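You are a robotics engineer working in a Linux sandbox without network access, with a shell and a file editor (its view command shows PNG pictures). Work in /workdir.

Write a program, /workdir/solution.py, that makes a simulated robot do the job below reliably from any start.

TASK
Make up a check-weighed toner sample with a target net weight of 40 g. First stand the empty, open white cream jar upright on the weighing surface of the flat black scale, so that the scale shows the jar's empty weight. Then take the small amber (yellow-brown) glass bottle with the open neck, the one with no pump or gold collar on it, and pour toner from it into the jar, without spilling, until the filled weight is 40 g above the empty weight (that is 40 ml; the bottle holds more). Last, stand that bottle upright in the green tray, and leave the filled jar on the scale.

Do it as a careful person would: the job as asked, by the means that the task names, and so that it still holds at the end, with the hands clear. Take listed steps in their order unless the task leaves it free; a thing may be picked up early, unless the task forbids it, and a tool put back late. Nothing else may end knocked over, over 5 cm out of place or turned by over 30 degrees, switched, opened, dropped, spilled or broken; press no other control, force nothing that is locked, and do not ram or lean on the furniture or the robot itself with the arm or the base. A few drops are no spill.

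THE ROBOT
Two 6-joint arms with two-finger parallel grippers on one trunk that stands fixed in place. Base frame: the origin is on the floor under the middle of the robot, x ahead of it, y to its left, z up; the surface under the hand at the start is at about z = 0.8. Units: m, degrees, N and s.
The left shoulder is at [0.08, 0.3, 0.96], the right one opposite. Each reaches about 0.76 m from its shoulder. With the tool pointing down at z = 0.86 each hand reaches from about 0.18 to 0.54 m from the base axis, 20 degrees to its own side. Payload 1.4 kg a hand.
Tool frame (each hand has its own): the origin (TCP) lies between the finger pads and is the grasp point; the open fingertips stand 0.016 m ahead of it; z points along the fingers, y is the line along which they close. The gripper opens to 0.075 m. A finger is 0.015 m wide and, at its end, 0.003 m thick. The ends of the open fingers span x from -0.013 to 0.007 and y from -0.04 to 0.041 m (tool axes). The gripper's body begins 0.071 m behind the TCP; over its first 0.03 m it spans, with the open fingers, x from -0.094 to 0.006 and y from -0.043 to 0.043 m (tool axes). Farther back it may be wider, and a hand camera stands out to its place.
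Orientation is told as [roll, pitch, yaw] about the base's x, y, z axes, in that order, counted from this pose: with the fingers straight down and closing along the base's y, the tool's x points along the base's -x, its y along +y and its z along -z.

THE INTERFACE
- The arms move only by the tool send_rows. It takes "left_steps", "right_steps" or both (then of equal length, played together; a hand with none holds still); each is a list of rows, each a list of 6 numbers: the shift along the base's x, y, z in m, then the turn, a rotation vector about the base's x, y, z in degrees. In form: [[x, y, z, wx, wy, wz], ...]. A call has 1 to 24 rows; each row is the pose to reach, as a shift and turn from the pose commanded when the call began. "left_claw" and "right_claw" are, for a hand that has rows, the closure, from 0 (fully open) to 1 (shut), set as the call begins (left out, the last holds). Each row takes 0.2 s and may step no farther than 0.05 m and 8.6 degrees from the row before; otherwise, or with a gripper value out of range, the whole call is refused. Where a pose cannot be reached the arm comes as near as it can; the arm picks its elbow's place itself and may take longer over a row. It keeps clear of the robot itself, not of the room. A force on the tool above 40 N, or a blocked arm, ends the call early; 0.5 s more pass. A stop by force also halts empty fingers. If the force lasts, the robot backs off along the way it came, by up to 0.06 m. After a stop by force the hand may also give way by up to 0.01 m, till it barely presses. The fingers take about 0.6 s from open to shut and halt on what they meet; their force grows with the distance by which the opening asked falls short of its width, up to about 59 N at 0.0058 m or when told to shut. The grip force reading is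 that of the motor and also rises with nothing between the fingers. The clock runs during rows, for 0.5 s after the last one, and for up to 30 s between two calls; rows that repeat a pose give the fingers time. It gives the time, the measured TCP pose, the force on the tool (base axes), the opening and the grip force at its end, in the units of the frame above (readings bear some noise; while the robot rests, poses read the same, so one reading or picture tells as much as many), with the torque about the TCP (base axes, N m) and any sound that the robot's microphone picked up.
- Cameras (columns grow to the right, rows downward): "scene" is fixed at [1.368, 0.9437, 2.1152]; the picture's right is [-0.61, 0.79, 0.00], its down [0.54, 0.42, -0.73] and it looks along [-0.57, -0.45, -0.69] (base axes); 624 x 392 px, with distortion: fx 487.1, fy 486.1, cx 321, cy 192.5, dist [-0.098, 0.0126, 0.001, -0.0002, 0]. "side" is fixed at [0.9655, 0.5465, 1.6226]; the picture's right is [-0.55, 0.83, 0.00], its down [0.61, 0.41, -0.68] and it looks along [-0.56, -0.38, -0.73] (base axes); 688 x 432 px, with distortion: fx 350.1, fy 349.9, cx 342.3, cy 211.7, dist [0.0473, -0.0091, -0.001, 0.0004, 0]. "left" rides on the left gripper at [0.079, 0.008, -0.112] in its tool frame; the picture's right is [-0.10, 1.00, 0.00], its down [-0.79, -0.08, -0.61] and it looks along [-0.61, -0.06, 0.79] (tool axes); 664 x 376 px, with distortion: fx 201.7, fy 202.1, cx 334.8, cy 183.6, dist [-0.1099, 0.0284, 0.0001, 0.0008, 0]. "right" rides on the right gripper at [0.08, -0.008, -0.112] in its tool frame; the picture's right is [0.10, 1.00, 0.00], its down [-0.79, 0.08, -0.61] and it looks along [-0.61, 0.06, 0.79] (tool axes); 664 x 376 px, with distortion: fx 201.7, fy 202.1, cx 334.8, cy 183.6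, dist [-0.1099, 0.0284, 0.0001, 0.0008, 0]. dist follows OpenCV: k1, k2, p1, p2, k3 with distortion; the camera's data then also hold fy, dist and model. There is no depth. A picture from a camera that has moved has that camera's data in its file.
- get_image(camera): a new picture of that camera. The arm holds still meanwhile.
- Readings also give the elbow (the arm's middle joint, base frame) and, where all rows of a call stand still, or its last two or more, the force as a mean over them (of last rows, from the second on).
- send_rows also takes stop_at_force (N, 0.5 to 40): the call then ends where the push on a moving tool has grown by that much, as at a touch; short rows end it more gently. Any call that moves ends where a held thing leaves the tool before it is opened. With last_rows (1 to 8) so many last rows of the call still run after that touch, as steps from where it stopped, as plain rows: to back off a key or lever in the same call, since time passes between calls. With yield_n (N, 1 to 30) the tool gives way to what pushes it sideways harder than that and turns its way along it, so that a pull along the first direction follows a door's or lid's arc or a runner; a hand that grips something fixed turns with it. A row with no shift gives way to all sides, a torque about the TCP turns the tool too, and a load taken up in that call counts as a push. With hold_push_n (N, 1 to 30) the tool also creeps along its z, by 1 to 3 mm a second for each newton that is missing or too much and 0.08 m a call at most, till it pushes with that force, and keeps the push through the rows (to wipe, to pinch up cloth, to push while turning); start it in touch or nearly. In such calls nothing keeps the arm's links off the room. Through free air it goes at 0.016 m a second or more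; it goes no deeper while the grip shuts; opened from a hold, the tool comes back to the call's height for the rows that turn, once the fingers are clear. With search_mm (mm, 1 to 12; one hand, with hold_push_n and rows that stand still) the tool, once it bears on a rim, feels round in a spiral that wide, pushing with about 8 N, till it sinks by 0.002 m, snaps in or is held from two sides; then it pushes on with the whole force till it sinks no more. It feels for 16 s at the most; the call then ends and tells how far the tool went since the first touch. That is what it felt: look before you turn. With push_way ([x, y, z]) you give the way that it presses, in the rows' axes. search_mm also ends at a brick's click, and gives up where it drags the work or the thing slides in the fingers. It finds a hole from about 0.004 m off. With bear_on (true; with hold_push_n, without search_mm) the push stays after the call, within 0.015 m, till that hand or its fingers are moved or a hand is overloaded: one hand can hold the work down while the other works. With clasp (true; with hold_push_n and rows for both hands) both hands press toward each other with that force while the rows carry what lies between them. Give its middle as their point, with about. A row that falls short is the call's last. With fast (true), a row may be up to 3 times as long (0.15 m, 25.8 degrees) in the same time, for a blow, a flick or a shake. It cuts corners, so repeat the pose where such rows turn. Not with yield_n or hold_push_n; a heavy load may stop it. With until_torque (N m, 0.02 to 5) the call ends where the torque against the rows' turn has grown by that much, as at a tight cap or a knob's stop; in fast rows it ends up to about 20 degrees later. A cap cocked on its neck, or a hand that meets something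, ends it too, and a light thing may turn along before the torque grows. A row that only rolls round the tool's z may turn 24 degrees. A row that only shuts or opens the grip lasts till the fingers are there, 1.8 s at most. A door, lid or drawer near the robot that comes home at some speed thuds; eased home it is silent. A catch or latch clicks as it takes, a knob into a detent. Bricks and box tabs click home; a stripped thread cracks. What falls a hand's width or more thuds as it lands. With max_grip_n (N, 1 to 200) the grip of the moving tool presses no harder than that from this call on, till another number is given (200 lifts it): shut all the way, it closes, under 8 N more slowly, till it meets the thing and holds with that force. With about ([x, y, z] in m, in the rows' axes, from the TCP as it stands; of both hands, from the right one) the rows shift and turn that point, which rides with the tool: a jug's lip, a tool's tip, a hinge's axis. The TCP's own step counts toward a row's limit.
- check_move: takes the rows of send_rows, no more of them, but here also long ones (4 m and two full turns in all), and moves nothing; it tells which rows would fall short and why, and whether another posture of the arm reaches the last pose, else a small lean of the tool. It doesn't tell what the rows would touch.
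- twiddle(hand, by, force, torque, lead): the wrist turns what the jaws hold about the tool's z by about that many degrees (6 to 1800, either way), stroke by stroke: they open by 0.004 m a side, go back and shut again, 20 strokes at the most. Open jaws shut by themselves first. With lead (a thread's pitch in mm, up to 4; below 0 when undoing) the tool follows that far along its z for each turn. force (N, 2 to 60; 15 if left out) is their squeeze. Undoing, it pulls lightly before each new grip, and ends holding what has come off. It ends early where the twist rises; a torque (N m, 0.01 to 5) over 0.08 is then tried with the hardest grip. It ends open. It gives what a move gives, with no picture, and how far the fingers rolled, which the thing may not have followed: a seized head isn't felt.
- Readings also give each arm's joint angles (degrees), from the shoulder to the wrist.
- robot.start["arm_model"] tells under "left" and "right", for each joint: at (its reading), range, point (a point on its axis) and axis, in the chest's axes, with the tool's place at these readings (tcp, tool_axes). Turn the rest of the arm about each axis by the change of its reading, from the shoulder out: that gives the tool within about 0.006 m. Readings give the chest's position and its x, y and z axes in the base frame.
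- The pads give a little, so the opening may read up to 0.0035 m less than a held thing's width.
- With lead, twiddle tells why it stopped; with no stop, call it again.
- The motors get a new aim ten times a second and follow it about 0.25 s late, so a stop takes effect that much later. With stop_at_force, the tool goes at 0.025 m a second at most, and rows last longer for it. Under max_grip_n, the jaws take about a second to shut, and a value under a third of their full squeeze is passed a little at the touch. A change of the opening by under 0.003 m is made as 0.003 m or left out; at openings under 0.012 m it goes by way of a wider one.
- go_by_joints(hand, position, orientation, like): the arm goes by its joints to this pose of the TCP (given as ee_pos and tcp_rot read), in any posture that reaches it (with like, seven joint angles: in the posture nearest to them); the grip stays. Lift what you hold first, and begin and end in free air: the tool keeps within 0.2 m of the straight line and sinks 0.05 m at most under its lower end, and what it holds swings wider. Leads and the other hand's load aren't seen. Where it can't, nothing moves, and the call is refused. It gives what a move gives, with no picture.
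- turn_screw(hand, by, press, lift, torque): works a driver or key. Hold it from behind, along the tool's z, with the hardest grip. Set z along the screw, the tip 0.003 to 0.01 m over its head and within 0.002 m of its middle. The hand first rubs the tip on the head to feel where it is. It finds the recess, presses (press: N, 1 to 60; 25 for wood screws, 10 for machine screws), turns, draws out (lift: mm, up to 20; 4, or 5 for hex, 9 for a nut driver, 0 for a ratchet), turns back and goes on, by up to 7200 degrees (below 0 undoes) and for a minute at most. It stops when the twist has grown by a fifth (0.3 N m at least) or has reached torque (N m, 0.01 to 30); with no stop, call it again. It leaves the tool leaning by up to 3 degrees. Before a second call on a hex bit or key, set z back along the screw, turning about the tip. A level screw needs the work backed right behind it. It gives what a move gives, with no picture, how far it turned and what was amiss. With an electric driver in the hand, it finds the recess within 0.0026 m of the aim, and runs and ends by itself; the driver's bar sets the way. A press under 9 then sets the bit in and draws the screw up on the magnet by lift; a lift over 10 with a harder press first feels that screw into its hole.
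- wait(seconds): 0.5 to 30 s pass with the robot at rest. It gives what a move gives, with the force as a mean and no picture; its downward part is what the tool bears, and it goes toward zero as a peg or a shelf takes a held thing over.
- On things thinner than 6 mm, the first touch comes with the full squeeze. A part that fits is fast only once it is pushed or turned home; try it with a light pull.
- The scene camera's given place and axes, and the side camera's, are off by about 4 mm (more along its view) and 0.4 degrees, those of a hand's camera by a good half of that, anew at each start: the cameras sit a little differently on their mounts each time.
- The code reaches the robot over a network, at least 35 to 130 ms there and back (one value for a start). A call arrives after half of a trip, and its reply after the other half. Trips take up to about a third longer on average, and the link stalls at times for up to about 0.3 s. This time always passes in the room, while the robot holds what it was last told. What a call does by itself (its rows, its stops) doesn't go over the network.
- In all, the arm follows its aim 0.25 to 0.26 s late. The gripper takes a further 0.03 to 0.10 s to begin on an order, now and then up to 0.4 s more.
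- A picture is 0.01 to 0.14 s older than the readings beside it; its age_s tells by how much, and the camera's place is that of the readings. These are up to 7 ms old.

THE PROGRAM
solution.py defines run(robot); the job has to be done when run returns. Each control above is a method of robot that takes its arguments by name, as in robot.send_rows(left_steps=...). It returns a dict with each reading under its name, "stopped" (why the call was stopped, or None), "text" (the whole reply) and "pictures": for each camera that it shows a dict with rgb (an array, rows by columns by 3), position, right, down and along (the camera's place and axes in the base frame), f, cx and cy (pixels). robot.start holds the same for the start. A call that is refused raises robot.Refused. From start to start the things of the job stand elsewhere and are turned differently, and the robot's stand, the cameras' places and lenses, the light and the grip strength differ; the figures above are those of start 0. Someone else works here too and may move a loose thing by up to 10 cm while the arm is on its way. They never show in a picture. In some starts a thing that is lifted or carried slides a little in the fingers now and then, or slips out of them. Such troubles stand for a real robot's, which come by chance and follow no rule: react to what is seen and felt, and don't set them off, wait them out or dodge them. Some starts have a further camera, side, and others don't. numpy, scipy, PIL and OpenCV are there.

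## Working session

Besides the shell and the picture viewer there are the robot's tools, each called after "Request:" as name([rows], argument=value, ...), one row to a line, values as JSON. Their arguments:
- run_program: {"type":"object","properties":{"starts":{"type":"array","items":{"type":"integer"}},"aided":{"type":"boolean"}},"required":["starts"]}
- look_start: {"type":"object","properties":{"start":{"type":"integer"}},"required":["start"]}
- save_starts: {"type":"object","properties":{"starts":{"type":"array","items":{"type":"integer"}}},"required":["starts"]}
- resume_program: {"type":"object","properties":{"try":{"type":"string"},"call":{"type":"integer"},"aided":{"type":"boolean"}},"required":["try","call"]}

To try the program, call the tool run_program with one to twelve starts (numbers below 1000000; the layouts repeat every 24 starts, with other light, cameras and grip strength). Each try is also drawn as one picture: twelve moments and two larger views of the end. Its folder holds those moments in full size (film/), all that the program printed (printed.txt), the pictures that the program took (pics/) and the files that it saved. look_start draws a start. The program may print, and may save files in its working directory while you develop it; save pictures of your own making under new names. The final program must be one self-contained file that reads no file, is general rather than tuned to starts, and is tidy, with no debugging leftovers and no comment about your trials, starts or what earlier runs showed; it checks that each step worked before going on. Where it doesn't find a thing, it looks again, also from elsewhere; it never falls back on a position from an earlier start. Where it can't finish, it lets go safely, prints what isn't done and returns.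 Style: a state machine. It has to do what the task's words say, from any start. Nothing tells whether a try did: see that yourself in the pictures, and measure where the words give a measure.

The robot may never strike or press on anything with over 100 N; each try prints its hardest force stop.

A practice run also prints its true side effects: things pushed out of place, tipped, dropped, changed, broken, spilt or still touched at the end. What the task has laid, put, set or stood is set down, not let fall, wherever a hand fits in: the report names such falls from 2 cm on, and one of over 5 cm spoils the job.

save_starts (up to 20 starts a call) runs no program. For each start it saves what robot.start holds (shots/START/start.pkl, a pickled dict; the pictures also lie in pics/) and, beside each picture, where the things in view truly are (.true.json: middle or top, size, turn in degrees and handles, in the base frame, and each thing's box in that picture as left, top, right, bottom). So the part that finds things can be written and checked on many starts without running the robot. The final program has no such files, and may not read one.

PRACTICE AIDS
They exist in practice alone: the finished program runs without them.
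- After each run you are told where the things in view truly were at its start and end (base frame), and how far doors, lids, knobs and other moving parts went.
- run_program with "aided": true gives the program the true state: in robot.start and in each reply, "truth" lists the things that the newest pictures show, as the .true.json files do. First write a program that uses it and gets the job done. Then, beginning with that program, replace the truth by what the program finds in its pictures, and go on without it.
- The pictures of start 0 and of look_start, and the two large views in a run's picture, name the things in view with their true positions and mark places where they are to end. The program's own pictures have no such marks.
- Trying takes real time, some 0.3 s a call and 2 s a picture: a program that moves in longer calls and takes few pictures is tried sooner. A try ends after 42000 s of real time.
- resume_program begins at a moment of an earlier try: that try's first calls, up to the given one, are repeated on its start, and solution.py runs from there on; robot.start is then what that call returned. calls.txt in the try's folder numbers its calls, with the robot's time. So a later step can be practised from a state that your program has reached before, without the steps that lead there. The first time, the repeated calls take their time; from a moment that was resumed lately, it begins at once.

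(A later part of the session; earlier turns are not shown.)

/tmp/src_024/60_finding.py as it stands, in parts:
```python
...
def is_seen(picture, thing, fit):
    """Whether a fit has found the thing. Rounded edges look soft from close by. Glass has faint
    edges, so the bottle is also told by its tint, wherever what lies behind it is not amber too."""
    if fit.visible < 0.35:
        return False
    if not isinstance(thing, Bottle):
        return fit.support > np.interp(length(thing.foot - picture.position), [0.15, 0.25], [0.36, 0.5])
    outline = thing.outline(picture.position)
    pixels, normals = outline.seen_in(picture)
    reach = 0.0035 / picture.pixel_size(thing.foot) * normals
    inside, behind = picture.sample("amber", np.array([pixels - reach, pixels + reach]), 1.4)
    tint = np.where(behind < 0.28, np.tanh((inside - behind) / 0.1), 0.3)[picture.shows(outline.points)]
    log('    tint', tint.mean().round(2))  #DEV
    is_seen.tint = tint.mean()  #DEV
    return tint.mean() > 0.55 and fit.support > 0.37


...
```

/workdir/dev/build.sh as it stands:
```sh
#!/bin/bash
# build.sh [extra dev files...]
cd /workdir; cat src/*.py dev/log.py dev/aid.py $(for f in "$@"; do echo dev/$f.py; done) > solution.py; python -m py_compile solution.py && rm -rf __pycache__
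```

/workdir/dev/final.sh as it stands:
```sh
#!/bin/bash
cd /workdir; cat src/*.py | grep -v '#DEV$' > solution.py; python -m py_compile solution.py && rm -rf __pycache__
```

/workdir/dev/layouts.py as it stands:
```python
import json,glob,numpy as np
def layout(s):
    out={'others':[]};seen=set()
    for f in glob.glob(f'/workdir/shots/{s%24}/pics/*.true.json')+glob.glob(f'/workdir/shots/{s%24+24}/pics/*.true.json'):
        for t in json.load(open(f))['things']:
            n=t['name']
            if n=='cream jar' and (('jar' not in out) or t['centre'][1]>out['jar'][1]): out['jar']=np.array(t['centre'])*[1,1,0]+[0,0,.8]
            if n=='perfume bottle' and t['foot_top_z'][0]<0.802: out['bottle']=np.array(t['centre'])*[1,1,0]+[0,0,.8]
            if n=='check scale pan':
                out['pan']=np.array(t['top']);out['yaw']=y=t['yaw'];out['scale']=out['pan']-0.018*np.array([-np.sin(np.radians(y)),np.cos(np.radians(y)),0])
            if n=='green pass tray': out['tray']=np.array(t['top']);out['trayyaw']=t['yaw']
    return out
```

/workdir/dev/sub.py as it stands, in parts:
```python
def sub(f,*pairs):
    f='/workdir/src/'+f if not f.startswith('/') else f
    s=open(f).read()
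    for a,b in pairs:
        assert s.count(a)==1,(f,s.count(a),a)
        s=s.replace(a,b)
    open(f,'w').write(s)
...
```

```bash
cd /workdir/dev && cat > /tmp/e1.py <<'E'
from sub import *
sub('60_finding.py',("return tint.mean() > 0.55 and fit.support > 0.37","return tint.mean() * fit.support > 0.24"))
E
PYTHONPATH=. python /tmp/e1.py; cd ..; cat src/10_geometry.py src/20_camera.py src/35_display.py src/50_planning.py
```

```text
import collections
import contextlib
import functools
import itertools
import math

import cv2
import numpy as np
from scipy.spatial.distance import cdist
from scipy.spatial.transform import Rotation

HANDS = ("left", "right")
UP = np.array([0.0, 0.0, 1.0])

# ----------------------------------------------------------------------------
# Rotations and arm kinematics (m, degrees; everything takes stacked arrays)
# ----------------------------------------------------------------------------

FINGERS_DOWN = np.diag([-1.0, 1.0, -1.0])
JOINT_MIN = np.array([-148.0, -88.0, 2.0, -88.0, 2.0, -118.0])
JOINT_MAX = np.array([173.0, 118.0, 175.0, 88.0, 178.0, 118.0])
SHOULDER_OFFSET = 0.02
UPPER_ARM = 0.264
FOREARM = np.array([-0.06, 0.0, 0.245])
WRIST_LINK = 0.074
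WRIST_TO_TCP = np.array([0.044, 0.0, 0.1663])
ELBOW_PLAY = math.radians(8.0)


def turn(axis, degrees):
    """Rotation about the x (0), y (1) or z (2) axis."""
    angle = np.radians(np.asarray(degrees, float))
    i, j = (axis + 1) % 3, (axis + 2) % 3
    R = np.zeros(angle.shape + (3, 3))
    R[..., axis, axis] = 1.0
    R[..., i, i] = R[..., j, j] = np.cos(angle)
    R[..., j, i] = np.sin(angle)
    R[..., i, j] = -np.sin(angle)
    return R


def from_rotvec(vector):
    return Rotation.from_rotvec(vector, degrees=True).as_matrix()


def to_rotvec(R):
    return Rotation.from_matrix(R).as_rotvec(degrees=True)


def apply(R, vector):
    return (R @ np.asarray(vector, float)[..., None])[..., 0]


def length(vector):
    return np.linalg.norm(vector, axis=-1)


def unit(vector):
    return vector / (length(vector)[..., None] + 1e-12)


def heading_of(vector):
    return np.degrees(np.arctan2(vector[..., 1], vector[..., 0]))


def toward(heading):
    return turn(2, heading)[..., 0]


def wrap(degrees):
    return (degrees + 180.0) % 360.0 - 180.0


def at_height(point, z):
    point = np.array(point, float)
    point[..., 2] = z
    return point


def leaning(heading, lean):
    """Tool orientation whose fingers lean from straight down toward a heading."""
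    return turn(2, heading) @ turn(1, -np.asarray(lean, float)) @ FINGERS_DOWN


def combinations(*axes):
    """Every combination of the axes' values, as one flat array for each axis."""
    return [a.ravel() for a in np.meshgrid(*axes, indexing="ij")]


class Chain:
    """One arm's linkage. It differs from its readings by offsets of its joints and its base.
    A shift makes up for the joints' offsets in the home posture; near full stretch it fades."""

    def __init__(self, hand, error=np.zeros(9), home=np.zeros(6)):
        self.sign = -1.0 if hand == "left" else 1.0
        self.offsets = error[:6]
        self.base = np.array([0.06, -0.3 * self.sign, 0.96]) + error[6:9]
        self.shift = self.unshifted(home - self.offsets)[0][-1] - self.unshifted(home)[0][-1]

    def unshifted(self, joints):
        q = np.asarray(joints, float) + self.offsets
        R = turn(2, self.sign * q[..., 0])
        points = [self.base + R[..., 0] * SHOULDER_OFFSET]
        for i, link in ((1, UPPER_ARM * UP), (2, FOREARM), (3, WRIST_LINK * UP)):
            R = R @ turn(1, q[..., i])
            points.append(points[-1] + R @ link)
        R = R @ turn(0, self.sign * (q[..., 4] - 90.0)) @ turn(2, self.sign * q[..., 5])
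        return points + [points[-1] + R @ WRIST_TO_TCP], R

    def shift_at(self, points):
        shoulder, elbow, forearm = points[:3]
        outward = unit(forearm - shoulder)
        give = ELBOW_PLAY * length(np.cross(elbow - shoulder, outward))
        return np.minimum(give / (np.abs(outward @ self.shift) + 1e-9), 1.0)[..., None] * self.shift

    def links(self, joints):
        """Shoulder, elbow, forearm end, wrist and TCP, then the tool's orientation."""
        points, R = self.unshifted(joints)
        return np.array(points) + self.shift_at(points), R

    def pose(self, joints):
        points, R = self.links(joints)
        return points[-1], R

    def solve(self, position, R):
        """Joint readings for a tool pose, and their slack: degrees to the nearest
        joint limit or half the millimetres to full stretch; below 0 is out of reach."""
        joints, slack = self.solve_unshifted(position, R)
        for _ in range(3 if self.shift.any() else 0):
            joints, slack = self.solve_unshifted(position - self.shift_at(self.unshifted(joints)[0]), R)
        return joints, slack

    def solve_unshifted(self, position, R):
        wrist = position - R @ WRIST_TO_TCP - self.base
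        yaw = heading_of(wrist)
        local = turn(2, -yaw) @ R
        swing = np.degrees(np.arcsin(np.clip(-local[..., 1, 2], -1.0, 1.0)))
        roll = np.degrees(np.arctan2(local[..., 1, 0], local[..., 1, 1]))
        pitch = np.arctan2(local[..., 0, 2], local[..., 2, 2])
        pitch = np.where(pitch < -np.pi / 2, pitch + 2 * np.pi, pitch)
        out = length(wrist[..., :2]) - SHOULDER_OFFSET - WRIST_LINK * np.sin(pitch)
        up = wrist[..., 2] - WRIST_LINK * np.cos(pitch)
        span, forearm = np.hypot(out, up), length(FOREARM)
        cosine = (span ** 2 - UPPER_ARM ** 2 - forearm ** 2) / (2 * UPPER_ARM * forearm)
        bend = np.arccos(np.clip(cosine, -1.0, 1.0))
        shoulder = np.arctan2(out, up) - np.arctan2(
            forearm * np.sin(bend), UPPER_ARM + forearm * np.cos(bend))
        elbow = bend - np.arctan2(FOREARM[0], FOREARM[2])
        planar = np.degrees([shoulder, elbow, pitch - shoulder - elbow])
        q = np.stack([self.sign * yaw, *planar, 90.0 + self.sign * swing, self.sign * roll], -1)
        q = q - self.offsets
        slack = np.minimum(q - JOINT_MIN, JOINT_MAX - q).min(-1)
        return q, np.minimum(slack, 500.0 * (UPPER_ARM + forearm - span))


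# ----------------------------------------------------------------------------
# Cameras and outline fitting
# ----------------------------------------------------------------------------

class Picture:
    """A picture with its lens, and the image planes worked out from it."""

    def __init__(self, data):
        self.rgb = np.asarray(data["rgb"], np.uint8)
        self.focal = np.array([data["f"], data.get("fy", data["f"])], float)
        self.centre = np.array([data["cx"], data["cy"]], float)
        self.dist = np.asarray(data.get("dist", np.zeros(5)), float)
        self.position = np.asarray(data["position"], float)
        axes = np.stack([data["right"], data["down"], data["along"]], 1)
        self.axes = Rotation.from_matrix(axes).as_matrix()
        self.blockers = np.zeros((0, 4))
        self._planes = {}

    def placed(self, position, axes):
        """The same picture, taken to be made from another camera pose."""
        other = object.__new__(Picture)
        other.__dict__.update(self.__dict__, position=position, axes=axes)
        return other

    def packed(self):
        """The same picture without its planes, which take much memory."""
        other = self.placed(self.position, self.axes)
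        other._planes = {}
        return other

    def nudged(self, twist):
        return self.placed(self.position + twist[:3], from_rotvec(twist[3:]) @ self.axes)

    def project(self, points):
        local = (points - self.position) @ self.axes
        depth = np.maximum(local[..., 2], 1e-3)
        x, y = np.clip(local[..., 0] / depth, -4, 4), np.clip(local[..., 1] / depth, -4, 4)
        k1, k2, p1, p2, k3 = self.dist
        r2 = x * x + y * y
        gain = 1 + r2 * (k1 + r2 * (k2 + r2 * k3))
        bent = np.stack([x * gain + 2 * p1 * x * y + p2 * (r2 + 2 * x * x),
                         y * gain + p1 * (r2 + 2 * y * y) + 2 * p2 * x * y], -1)
        return self.centre + self.focal * bent

    def inside(self, pixels, border=2):
        size = np.array(self.rgb.shape[1::-1])
        return ((pixels >= border) & (pixels <= size - 1 - border)).all(-1)

    def shows(self, points, border=2):
        """Whether points lie in the frame with no part of the robot in front of them."""
        ahead = unit(points - self.position) @ self.axes[:, 2] > 0.3
        framed = self.inside(self.project(points), border)
        return ahead & framed & ~hidden(self.position, points, self.blockers)

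    def pixel_size(self, point):
        """Metres that one pixel covers at a point."""
        return length(point - self.position) / self.focal[0]

    def plane(self, name, blur=0.7):
        """'light' is the root of the brightness; 'amber' and 'green' are colour shares
        with the picture's own colour cast taken out, and 'vivid' is any colour."""
        key = (name, round(blur, 1))
        if key not in self._planes:
            if "balanced" not in self._planes:
                self._planes["balanced"] = white_balanced(np.float32(self.rgb))
            r, g, b = cv2.split(cv2.GaussianBlur(self._planes["balanced"], (0, 0), blur))
            total = (r + g + b) / 3 + 12.0
            if name == "light":
                plane = np.sqrt(total / 128.0)
            elif name == "amber":
                plane = (r - b) / total
            elif name == "green":
                plane = (g - np.maximum(r, b)) / total
            else:
                plane = (np.maximum(np.maximum(r, g), b) - np.minimum(np.minimum(r, g), b)) / total
            self._planes[key] = plane.astype(np.float32)
        return self._planes[key]

    def sample(self, name, pixels, blur=0.7):
        return sample(self.plane(name, blur), pixels)


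def hidden(first, second, spheres):
    """Whether one of the spheres lies between a point and each of some other points."""
    way, reach = unit(second - first), length(second - first)
    hit = np.zeros(reach.shape, bool)
    for batch in np.array_split(spheres, 1 + reach.size // 3000):
        offset = batch[:, :3] - first
        ahead = way @ offset.T
        close = (offset ** 2).sum(1) - ahead ** 2 < batch[:, 3] ** 2
        hit |= (close & (ahead > 0) & (ahead < reach[..., None])).any(-1)
    return hit


def white_balanced(rgb):
    """Takes out the colour cast, given that most of the room is grey."""
    pixels = rgb[::3, ::3].reshape(-1, 3)
    pixels = pixels[(pixels.min(1) > 35) & (pixels.max(1) < 240)]
    if len(pixels) < 100:
        return rgb
    shares = pixels / pixels.mean(1, keepdims=True)
    cast = np.median(shares, 0)
    for spread in (0.08, 0.05):
        near = length(shares - cast) < spread
        if near.any():
            cast = np.median(shares[near], 0)
    return (rgb / cast).astype(np.float32)


def sample(plane, pixels):
    flat = pixels.reshape(-1, 2).astype(np.float32)
    count = len(flat)
    flat = np.pad(flat, ((0, -count % 1024), (0, 0))).reshape(-1, 1024, 2)
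    values = cv2.remap(plane, flat, None, cv2.INTER_LINEAR, borderMode=cv2.BORDER_REPLICATE)
    return values.ravel()[:count].reshape(pixels.shape[:-1])


class Outline:
    """Points on a thing's edges: the edge's tangent there, a direction that points
    out across it, and whether the outside is lighter (1), darker (-1) or either (0)."""

    def __init__(self, points, tangents, outward, polarity):
        self.points, self.tangents, self.outward = points, tangents, outward
        self.polarity = np.asarray(polarity, float)

    def seen_in(self, picture):
        """The points' pixels and the edges' outward normals in the picture."""
        pixels = picture.project(self.points)
        along = picture.project(self.points + 1e-4 * self.tangents) - pixels
        out = picture.project(self.points + 1e-4 * self.outward) - pixels
        normals = unit(np.stack([along[..., 1], -along[..., 0]], -1))
        return pixels, normals * np.sign((normals * out).sum(-1))[..., None]

    def signed(self, step):
        return np.where(self.polarity == 0, np.abs(step), step * self.polarity)


def edge_steps(picture, name, pixels, normals, blur):
    """How much lighter a plane is just outside the edge points than just inside."""
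    reach = 1.3 * blur * normals
    return picture.sample(name, pixels + reach, blur) - picture.sample(name, pixels - reach, blur)


class Fit:
    """Result of fit_outline: the values, how well the edges pin them down (inverse
    covariance), and the share of the visible outline that lies on an edge."""

    def __init__(self, values, information, support, visible):
        self.values, self.information = values, information
        self.support, self.visible = support, visible


def fit_outline(model, sigma, planes=("light",), softness=1.0, contrast=0.06):
    """Fits values, expected at 0 within sigma, so that model(values), a picture and an
    outline, lies on the picture's edges: a random search first, then least squares."""
    sigma = np.asarray(sigma, float)
    count = len(sigma)
    mean = np.zeros(count)

    def linearised(at):
        picture, outline = model(at * sigma)
        pixels, normals = outline.seen_in(picture)
        moved = [model((at + 1e-3 * e) * sigma) for e in np.eye(count)]
        jacobian = np.stack([(p.project(o.points) - pixels) * 1e3 for p, o in moved], -1)
        return picture, outline, pixels, normals, jacobian, picture.shows(outline.points)

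    def response(picture, outline, pixels, normals, blur):
        steps = [edge_steps(picture, name, pixels, normals, blur) for name in planes]
        return sum(outline.signed(step) for step in steps)

    random, spread = np.random.default_rng(0), np.eye(count)
    for blur in (4.0, 3.0, 3.0, 2.0, 2.0, 1.4, 1.4):
        picture, outline, pixels, normals, jacobian, visible = linearised(mean)
        trials = random.multivariate_normal(np.zeros(count), spread, 1200)
        moved = pixels + np.einsum("nij,tj->tni", jacobian, trials)
        evidence = np.tanh(response(picture, outline, moved, normals, blur) / (2 * contrast))
        score = (evidence * (visible & picture.inside(moved))).sum(1)
        best = trials[np.argsort(score - 0.5 * ((mean + trials) ** 2).sum(1))[-60:]]
        mean, spread = mean + best.mean(0), 1.3 * np.cov(best.T)
    for reach in softness * np.array([5.0, 3.0, 2.0, 2.0]):
        picture, outline, pixels, normals, jacobian, visible = linearised(mean)
        offsets = np.arange(-reach, reach + 0.1, 0.5)
        probes = pixels + offsets[:, None, None] * normals
        profile = response(picture, outline, probes, normals, 0.7 * softness).T
        peak = profile.max(1)
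        near = np.abs(offsets - offsets[profile.argmax(1), None]) < 1.6 * softness
        crest = np.clip(profile - 0.6 * peak[:, None], 0, None) * near
        found = crest @ offsets / (crest.sum(1) + 1e-9)
        trust = visible * np.clip(peak / contrast, 0, 1)
        rows, step = np.einsum("nij,ni->nj", jacobian, normals), np.zeros(count)
        for _ in range(6):
            weight = trust / (1 + ((found - rows @ step) / (0.35 * reach)) ** 2)
            information = rows.T @ (rows * weight[:, None])
            step = np.linalg.solve(information + np.eye(count), rows.T @ (weight * found) - mean)
        mean = mean + step
    support = (weight > 0.4).sum() / max(visible.sum(), 1)
    return Fit(mean * sigma, information / np.outer(sigma, sigma), support, visible.mean())
< truncated lines 353-400 >
...where the picture leaves any doubt."""
    display, eye = scale.display, picture.position
    if picture.pixel_size(display.foot) > 0.002 or not picture.shows(display.at(display.TEXT)).all():
        return None
    fit = fit_outline(lambda values: (picture, display.slid(*values).outline(eye)), [0.004, 0.004, 1.0, 0.002])
    x, y = np.meshgrid(np.arange(-57, 58) + 0.5, np.arange(24, -16, -1) - 0.5)
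    pixels = picture.project(display.slid(*fit.values).at(np.stack([x, y, 0 * x], -1) * DOT))
    face = cv2.remap(picture.rgb.mean(2, np.float32), pixels.astype(np.float32), None, cv2.INTER_CUBIC)
    spread = ((pixels[8:33, 45:70] - pixels[20, 57]) ** 2).sum(-1)
    smears = [np.exp(-0.5 * spread / blur ** 2) for blur in (0.7, 0.4, 0.5, 0.6, 0.8, 0.95, 1.1)]

    shortlist = sorted(range(200), key=lambda grams: -likeness(face, lettering(grams, smears[0])))[:10]
    smear = max(smears, key=lambda smear: likeness(face, lettering(shortlist[0], smear)))
    patterns = [lettering(grams, smear) for grams in shortlist]
    scores = np.array([likeness(face, pattern) for pattern in patterns])
    best, *rivals = np.argsort(-scores)
    # The lead over a rival is 1 for a perfect picture of the best, and 0 halfway between the two.
    lead = min((scores[best] - scores[i]) / (1 - likeness(patterns[best], patterns[i])) for i in rivals)
    read_display.note = (shortlist[best], round(float(scores[best]), 2), round(float(lead), 2), round(float(max(smear[0].max(), smear[:, 0].max())), 3), round(float(smear.sum())))  #DEV
    sharp = max(smear[0].max(), smear[:, 0].max()) < 0.1
    return shortlist[best] if sharp and scores[best] > 0.85 and lead > 0.25 else None


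# ----------------------------------------------------------------------------
# Planning: many candidate postures are tried on a model of the room
# ----------------------------------------------------------------------------

CELL = 0.005
MAP_X, MAP_Y = np.arange(0.15, 1.0, CELL), np.arange(-0.75, 0.75, CELL)
MAP = np.stack([*np.meshgrid(MAP_X, MAP_Y, indexing="ij"), np.full((len(MAP_X), len(MAP_Y)), TABLE)], -1)
CLUTTER_TOP = TABLE + 0.105
HOVER = 0.012
# Where the bottle's lip is at each tilt, from the middle of the jar's mouth; the stream arches ahead of it.
POUR_TILTS = np.array([58.0, 71.0, 81.0, 91.0, 97.0, 104.0])
LIP_AHEAD = np.array([0.005, 0.005, 0.0, -0.005, -0.006, -0.006])
LIP_ABOVE = np.array([0.06, 0.039, 0.027, 0.018, 0.015, 0.018])


class Room:
    """What an arm has to keep clear of: known things, spheres (the other arm), and
    clutter up to some height, given as each map cell's distance from the nearest unknown thing."""

    def __init__(self, things, spheres, clutter, top):
        self.things, self.spheres, self.clutter, self.top = things, spheres, clutter, top

    def clearance(self, spheres):
        """Least distance of an arm's spheres from known things, and from clutter."""
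        centres, radii = spheres[..., :3], spheres[..., 3]
        free = np.min([centres[..., 2] - TABLE] + [thing.distance(centres) for thing in self.things], 0)
        gaps = [free - radii, (Stand(np.zeros(3)).distance(centres) - radii)[..., 5:] - 0.01,
                length(centres[..., :6, :] - centres[..., -1:, :]) - radii[..., :6] - 0.02]
        if len(self.spheres):
            bulky = radii.reshape(-1, radii.shape[-1])[0] > 0.005
            own, other = centres[..., bulky, :].reshape(-1, 3), self.spheres
            apart = (cdist(own, other[:, :3]) - other[:, 3]).min(1).reshape(radii[..., bulky].shape)
            gaps.append((apart - radii[..., bulky] - 0.01) / 2)
        cells = (centres[..., 1::-1] - [MAP_Y[0], MAP_X[0]]) / CELL
        clutter = prism_distance(sample(self.clutter, cells), centres[..., 2] - self.top) - radii
        return np.concatenate(gaps, -1).min(-1), clutter.min(-1)


def shortfall(value, least, ample):
    """A cost that is 0 from `ample` up, grows to 1 at `least` and is infinite below it."""
    return np.where(value < least, np.inf, np.clip((ample - value) / (ample - least), 0, 1) ** 2)


class Plan:
    """The cheapest of some candidate paths, given as tool poses (steps x candidates)."""

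    def __init__(self, arm, room, position, R, cost=0.0, grip=None, least=0.002, ample=0.02):
        joints, slack = arm.chain.solve(position, R)
        cost = cost + shortfall(slack.min(0), 1.0, 12.0)
        for tried in arm.tried:
            cost = cost + 2.0 * np.exp(-(length(joints[0] - tried) / 25.0) ** 2)
        self.arm, self.cost = arm, np.inf
        order = np.argsort(cost)
        for batch in np.array_split(order, math.ceil(len(order) / 40)):
            if cost[batch[0]] >= self.cost:
                break
            known, clutter = [c.min(0) for c in room.clearance(arm.spheres(joints[:, batch], grip))]
            total = cost[batch] + shortfall(known, least, ample) + np.maximum(ample - clutter, 0) / 0.02
            if total.min() < self.cost:
                self.cost, self.index = total.min(), batch[total.argmin()]
                self.joints = joints[:, self.index]
                self.note = (round(slack[:, self.index].min()), round(known[total.argmin()] * 1e3), round(clutter[total.argmin()] * 1e3))  #DEV

    def needed_for(self, purpose):
        if self.cost == np.inf:
            raise Trouble(f"the {self.arm.hand} arm has no safe way to {purpose}")
        log('  plan', purpose, self.arm.hand, round(self.cost, 2), self.note, self.joints[0].round(0))  #DEV
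        return self


def ideal_grip(kind, lean):
    """A vessel in the tool's frame, its x being the way that the fingers lean."""
    return kind(np.zeros(3)).seen_from(kind.GRIP_HEIGHT * UP, leaning(0.0, lean))


def plan_pick(arm, room, thing, lean):
    """A straight way in along the fingers; the plan also tells their heading."""
    swing = np.arange(-120.0, 121.0, 6.0)
    heading = heading_of(thing.foot - arm.chain.base) + swing
    R = leaning(heading, lean)
    back = np.array([0.1, 0.065, 0.03, 0.0, 0.02])[:, None, None]
    rise = np.array([0.015, 0.0, 0.0, 0.0, 0.04])[:, None, None]
    position = thing.foot + (thing.GRIP_HEIGHT + rise) * UP - back * R[..., 2]
    plan = Plan(arm, room, position, R, 0.5 * (swing / 90.0) ** 2, ample=0.015)
    if plan.cost < np.inf:
        plan.heading = heading[plan.index]
    return plan


def plan_put(arm, room, grip, spots, cost):
    """A way down to one of the spots; at long reach it starts a little tipped."""
    spot, swing, tip = combinations(np.arange(len(spots)), np.arange(-90.0, 91.0, 10.0), [0.0, 8.0, 16.0])
    heading = heading_of(spots[spot] - arm.chain.base) + swing
    share = np.array([1.0, 0.7, 0.4, 0.0, 0.0])[:, None]
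    height = np.array([0.055, 0.042, 0.03, HOVER, 0.0])[:, None, None]
    poses = grip.tool_for(spots[spot] + height * UP, turn(2, heading) @ turn(1, -tip * share))
    above_floor = type(grip)(grip.at(0.015 * UP), grip.axes)
    cost = cost[spot] + 0.5 * (swing / 90.0) ** 2 + tip / 100.0
    plan = Plan(arm, room, *poses, cost, above_floor, 0.005, 0.015)
    if plan.cost < np.inf:
        plan.spot, plan.heading = spots[spot[plan.index]], heading[plan.index]
    return plan


def plan_rise(arm, room, height):
    """A straight way up; where the reach is short it also draws the hand back or tips it."""
    position, R = arm.chain.pose(arm.goal)
    backward = unit(np.cross(UP, R[:, 1]))
    back, tip = combinations([0.0, 0.25, 0.5, 0.8, 1.2], [0.0, 8.0, 16.0])
    share = np.array([0.4, 0.7, 1.0])[:, None]
    position = position + share[..., None] * height * (UP + back[:, None] * backward)
    return Plan(arm, room, position, R @ turn(1, -tip * share), back + tip / 25.0, arm.grip, -0.04, 0.01)


def pouring_pose(grip, jar, way, tilt, rise=0.0):
    """The tool's pose that tilts the bottle with its lip over the jar and its shoulder just
    clear of the rim. The way is the heading of the pour, its change with each degree of tilt,
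    the bottle's roll about its own axis, and the room that the lower finger needs then."""
    heading, drift, roll, lift = way
    heading = heading + drift * (tilt - 85.0)
    tipped = turn(2, heading) @ turn(1, tilt)
    ahead = np.interp(tilt, POUR_TILTS, LIP_AHEAD) - 0.3 * lift
    above = np.interp(tilt, POUR_TILTS, LIP_ABOVE) + lift + rise
    lip = jar.foot + ahead[..., None] * toward(heading) + (jar.HEIGHT + above)[..., None] * UP
    return grip.tool_for(lip - tipped @ [Bottle.MOUTH, 0.0, Bottle.HEIGHT], tipped @ turn(2, roll))


def plan_pour(arm, room, grip, jar, display, origin):
    """A way to pour: if possible from the side that the bottle comes from,
    and so that the hand's own camera sees the display."""
    ways = combinations(np.arange(0.0, 360.0, 4.0), [-0.5, 0.0, 0.5],
                        np.arange(-50.0, 51.0, 10.0), [0.0, 0.007, 0.014])
    cost = 0.5 * ways[1] ** 2 + 0.6 * (ways[2] / 40.0) ** 2 + ways[3] / 0.015
    cost += 0.5 + 0.5 * toward(ways[0]) @ toward(heading_of(origin - jar.foot))
    position, R = pouring_pose(grip, jar, ways, POUR_TILTS[:, None])
    for end in display.at([[-0.022, 0.0, 0.0], [0.022, 0.0, 0.0]]):
        cost += 0.15 * (~arm.would_show(end, position[4::2], R[4::2], grip)).sum(0)
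    plan = Plan(arm, room, position, R, cost, grip, 0.002, 0.007)
    if plan.cost < np.inf:
        plan.way = [values[plan.index] for values in ways]
    return plan


def plan_beside(arm, room, jar, pouring):
    """A posture that holds the bottle upright beside the jar, close to a pouring posture."""
    side, swing = combinations(np.arange(0.0, 360.0, 15.0), np.arange(-90.0, 91.0, 10.0))
    foot = jar.foot + 0.085 * toward(side) + 0.035 * UP
    position, R = arm.grip.tool_for(foot, turn(2, heading_of(foot - arm.chain.base) + swing))
    cost = length(arm.chain.solve(position, R)[0] - pouring) / 100.0 + 0.5 * (swing / 90.0) ** 2
    cost += 8.0 * length(position - arm.chain.pose(pouring)[0])
    return Plan(arm, room, position[None], R[None], cost, arm.grip, 0.012, 0.025)


def plan_view(arm, room, target, distance, elevation, used=(), judge=None):
    """A posture whose camera sees the target past the fingers, from about this distance and
    elevation, and not from the directions already used; judge(joints) may add a cost."""
    swing, lean, spin, aside, stretch = combinations(
        np.arange(-75.0, 76.0, 15.0), np.arange(-10.0, 51.0, 10.0), np.arange(-90.0, 91.0, 30.0),
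        np.arange(-45.0, 46.0, 15.0), [1.0, 1.15, 1.3, 1.5, 1.75])
    R = leaning(heading_of(target - arm.chain.base) + swing, lean) @ turn(2, spin)
    ray = unit(np.stack([np.tan(np.radians(aside)), np.full(len(aside), -0.45), np.ones(len(aside))], 1))
    ray = apply(R @ arm.mount[1], ray)
    camera = target - distance * stretch[:, None] * ray
    cost = 1.5 * (stretch - 1) + 0.3 * np.abs(aside / 30.0) ** 1.5 + 0.1 * (swing ** 2 + spin ** 2) / 60.0 ** 2
    cost += ((np.degrees(np.arcsin(-ray[:, 2])) - elevation) / 40.0) ** 2
    for direction in used:
        cost += 1.5 * np.exp(-(length(ray - direction) / 0.4) ** 2)
    for corner in target + 0.028 * toward([45, 135, 225, 315]):
        cost[hidden(corner, camera, room.spheres)] += 1.0
    position = camera - R @ arm.mount[0]
    if judge:
        cost += judge(arm.chain.solve(position, R)[0])
    return Plan(arm, room, position[None], R[None], cost, arm.grip, 0.02, 0.035)


def level_paths(arm, goal, random):
    """Paths (steps x candidates) on which the tool turns evenly and goes straight,
    or else round or over what is in its way; the lowest come first."""
    start, end, count = arm.chain.pose(arm.goal), arm.chain.pose(goal), 400
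    twist, share = twist_between(start, end), np.linspace(0.0, 1.0, 30)[:, None]
    bulge = random.normal(0.0, [0.09, 0.09, 0.05], (count, 3)) * np.linspace(0.0, 1.0, count)[:, None] ** 0.7
    bulge[:, 2] = np.abs(bulge[:, 2])
    bulge = bulge[np.argsort(length(bulge * [1, 1, 6]))]
    profile = np.sin(np.pi * share ** np.exp(random.uniform(-0.7, 0.9, count)))
    position = (start[0] + share * twist[:3])[:, None] + profile[..., None] * bulge
    joints, slack = arm.chain.solve(position, (from_rotvec(share * twist[3:]) @ start[1])[:, None])
    smooth = np.abs(np.diff(joints, axis=0)).max((0, 2)) < 15.0
    return joints[:, smooth & (slack.min(0) > min(*slack[[0, -1], 0], 3.0) - 0.1)]


def joint_paths(arm, goal, random):
    """Paths (steps x candidates) that are straight in the joints, or raised and drawn in on the way."""
    start, count = arm.goal, 400
    shares = np.stack([random.uniform(0.0, 0.4, count), random.uniform(0.6, 1.0, count)])
    size = np.linspace(0.0, 1.6, count) ** 0.8
    shoulder, elbow = random.uniform(-40, 5, (2, count)) * size, random.uniform(-30, 35, (2, count)) * size
    detour = random.normal(0.0, 10.0, (2, count, 6)) * size[:, None]
    detour[..., 1:4] = np.stack([shoulder, elbow, -(shoulder + elbow) * random.uniform(0, 1, (2, count))], -1)
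    vias = np.clip(start + shares[..., None] * (goal - start) + detour,
                   np.minimum.reduce([JOINT_MIN + [4, 4, 25, 4, 4, 4], start, goal]),
                   np.maximum.reduce([JOINT_MAX - 4, start, goal]))
    corners = [start, *vias, goal]
    return np.concatenate([np.linspace(a, b, n) for a, b, n in zip(corners, corners[1:], (8, 14, 8))])


def routes(arm, room, goal):
    """Clear paths to the goal, best first. An open vessel is carried level and no higher than it has to be."""
    random = np.random.default_rng(len(arm.tried))
    makers = (level_paths, joint_paths) if arm.grip else (joint_paths,)
    paths = np.concatenate([make(arm, goal, random) for make in makers], 1)
    ends = arm.chain.pose(np.array([arm.goal, goal]))
    end_room = room.clearance(arm.spheres(np.array([arm.goal, goal]), arm.grip))
    passable = []
    for batch in np.split(paths, [1, *range(10, paths.shape[1], 30)], 1):
        position, R = arm.chain.pose(batch)
        lack = np.zeros(batch.shape[1])
        for free, at_ends, weight in zip(room.clearance(arm.spheres(batch, arm.grip)), end_room, (1.0, 0.6)):
            wanted = (at_ends + 0.15 * length(position[..., None, :] - ends[0])).min(-1)
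            lack = np.maximum(lack, weight * (np.minimum(wanted, 0.03) - free).max(0))
        if arm.grip:
            steepest = max(35.0, arm.grip.carried_by(*ends).tilt.max() + 1.0)
            lack[arm.grip.carried_by(position, R).tilt.max(0) > steepest] = np.inf
        for path, missing in zip(batch.swapaxes(0, 1), lack):
            if missing < 0.003:
                if arm.grip: log('  carry', *[np.round(v, 3) for h in [arm.grip.carried_by(*arm.chain.pose(path))] for v in (h.foot[0], h.foot[15], h.foot[-1], h.foot[:, 2].max(), round(h.tilt.max()))])  #DEV
                yield path
            elif missing < 0.016:
                passable.append((missing, path))
    for _, path in sorted(passable, key=lambda entry: entry[0]):
        log('  route lacks', _)  #DEV
        yield path
```

```bash
cd /workdir && dev/build.sh && cd dev && (timeout 500 python fake.py 3 2>&1 | tail -5); cd .. && dev/final.sh && wc solution.py && grep -n 'log(' solution.py; awk 'length>120{print FILENAME": "FNR": "length}' solution.py; python -m pyflakes solution.py 2>&1 | head; grep -n -i 'functools\|contextlib\|itertools\|collections' solution.py | head -20
```

```text
The empty jar weighs 40 g.
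Done: the jar on the scale holds 41 g, and the bottle stands in the tray.
3 sim 244.9 cpu 10
 1905 10153 88408 solution.py
python3.13: No module named pyflakes
1:import collections
2:import contextlib
3:import functools
4:import itertools
602:@functools.cache
881:    @contextlib.contextmanager
1315:        self.album = collections.deque(maxlen=16)
1356:        for waypoints in itertools.islice(routes(arm, self.room(arm), goal), 6):
1610:        state, visits = self.clear_view, collections.Counter()
1697:        arm, lean = min(itertools.product(self.arms, (15.0, 30.0, 40.0, 50.0, 56.0)), key=cost)
1746:        arm, lean = min(itertools.product(self.arms, (56.0, 50.0, 44.0, 60.0)), key=cost)
1862:            with contextlib.suppress(Trouble, self.bench.robot.Refused):
```

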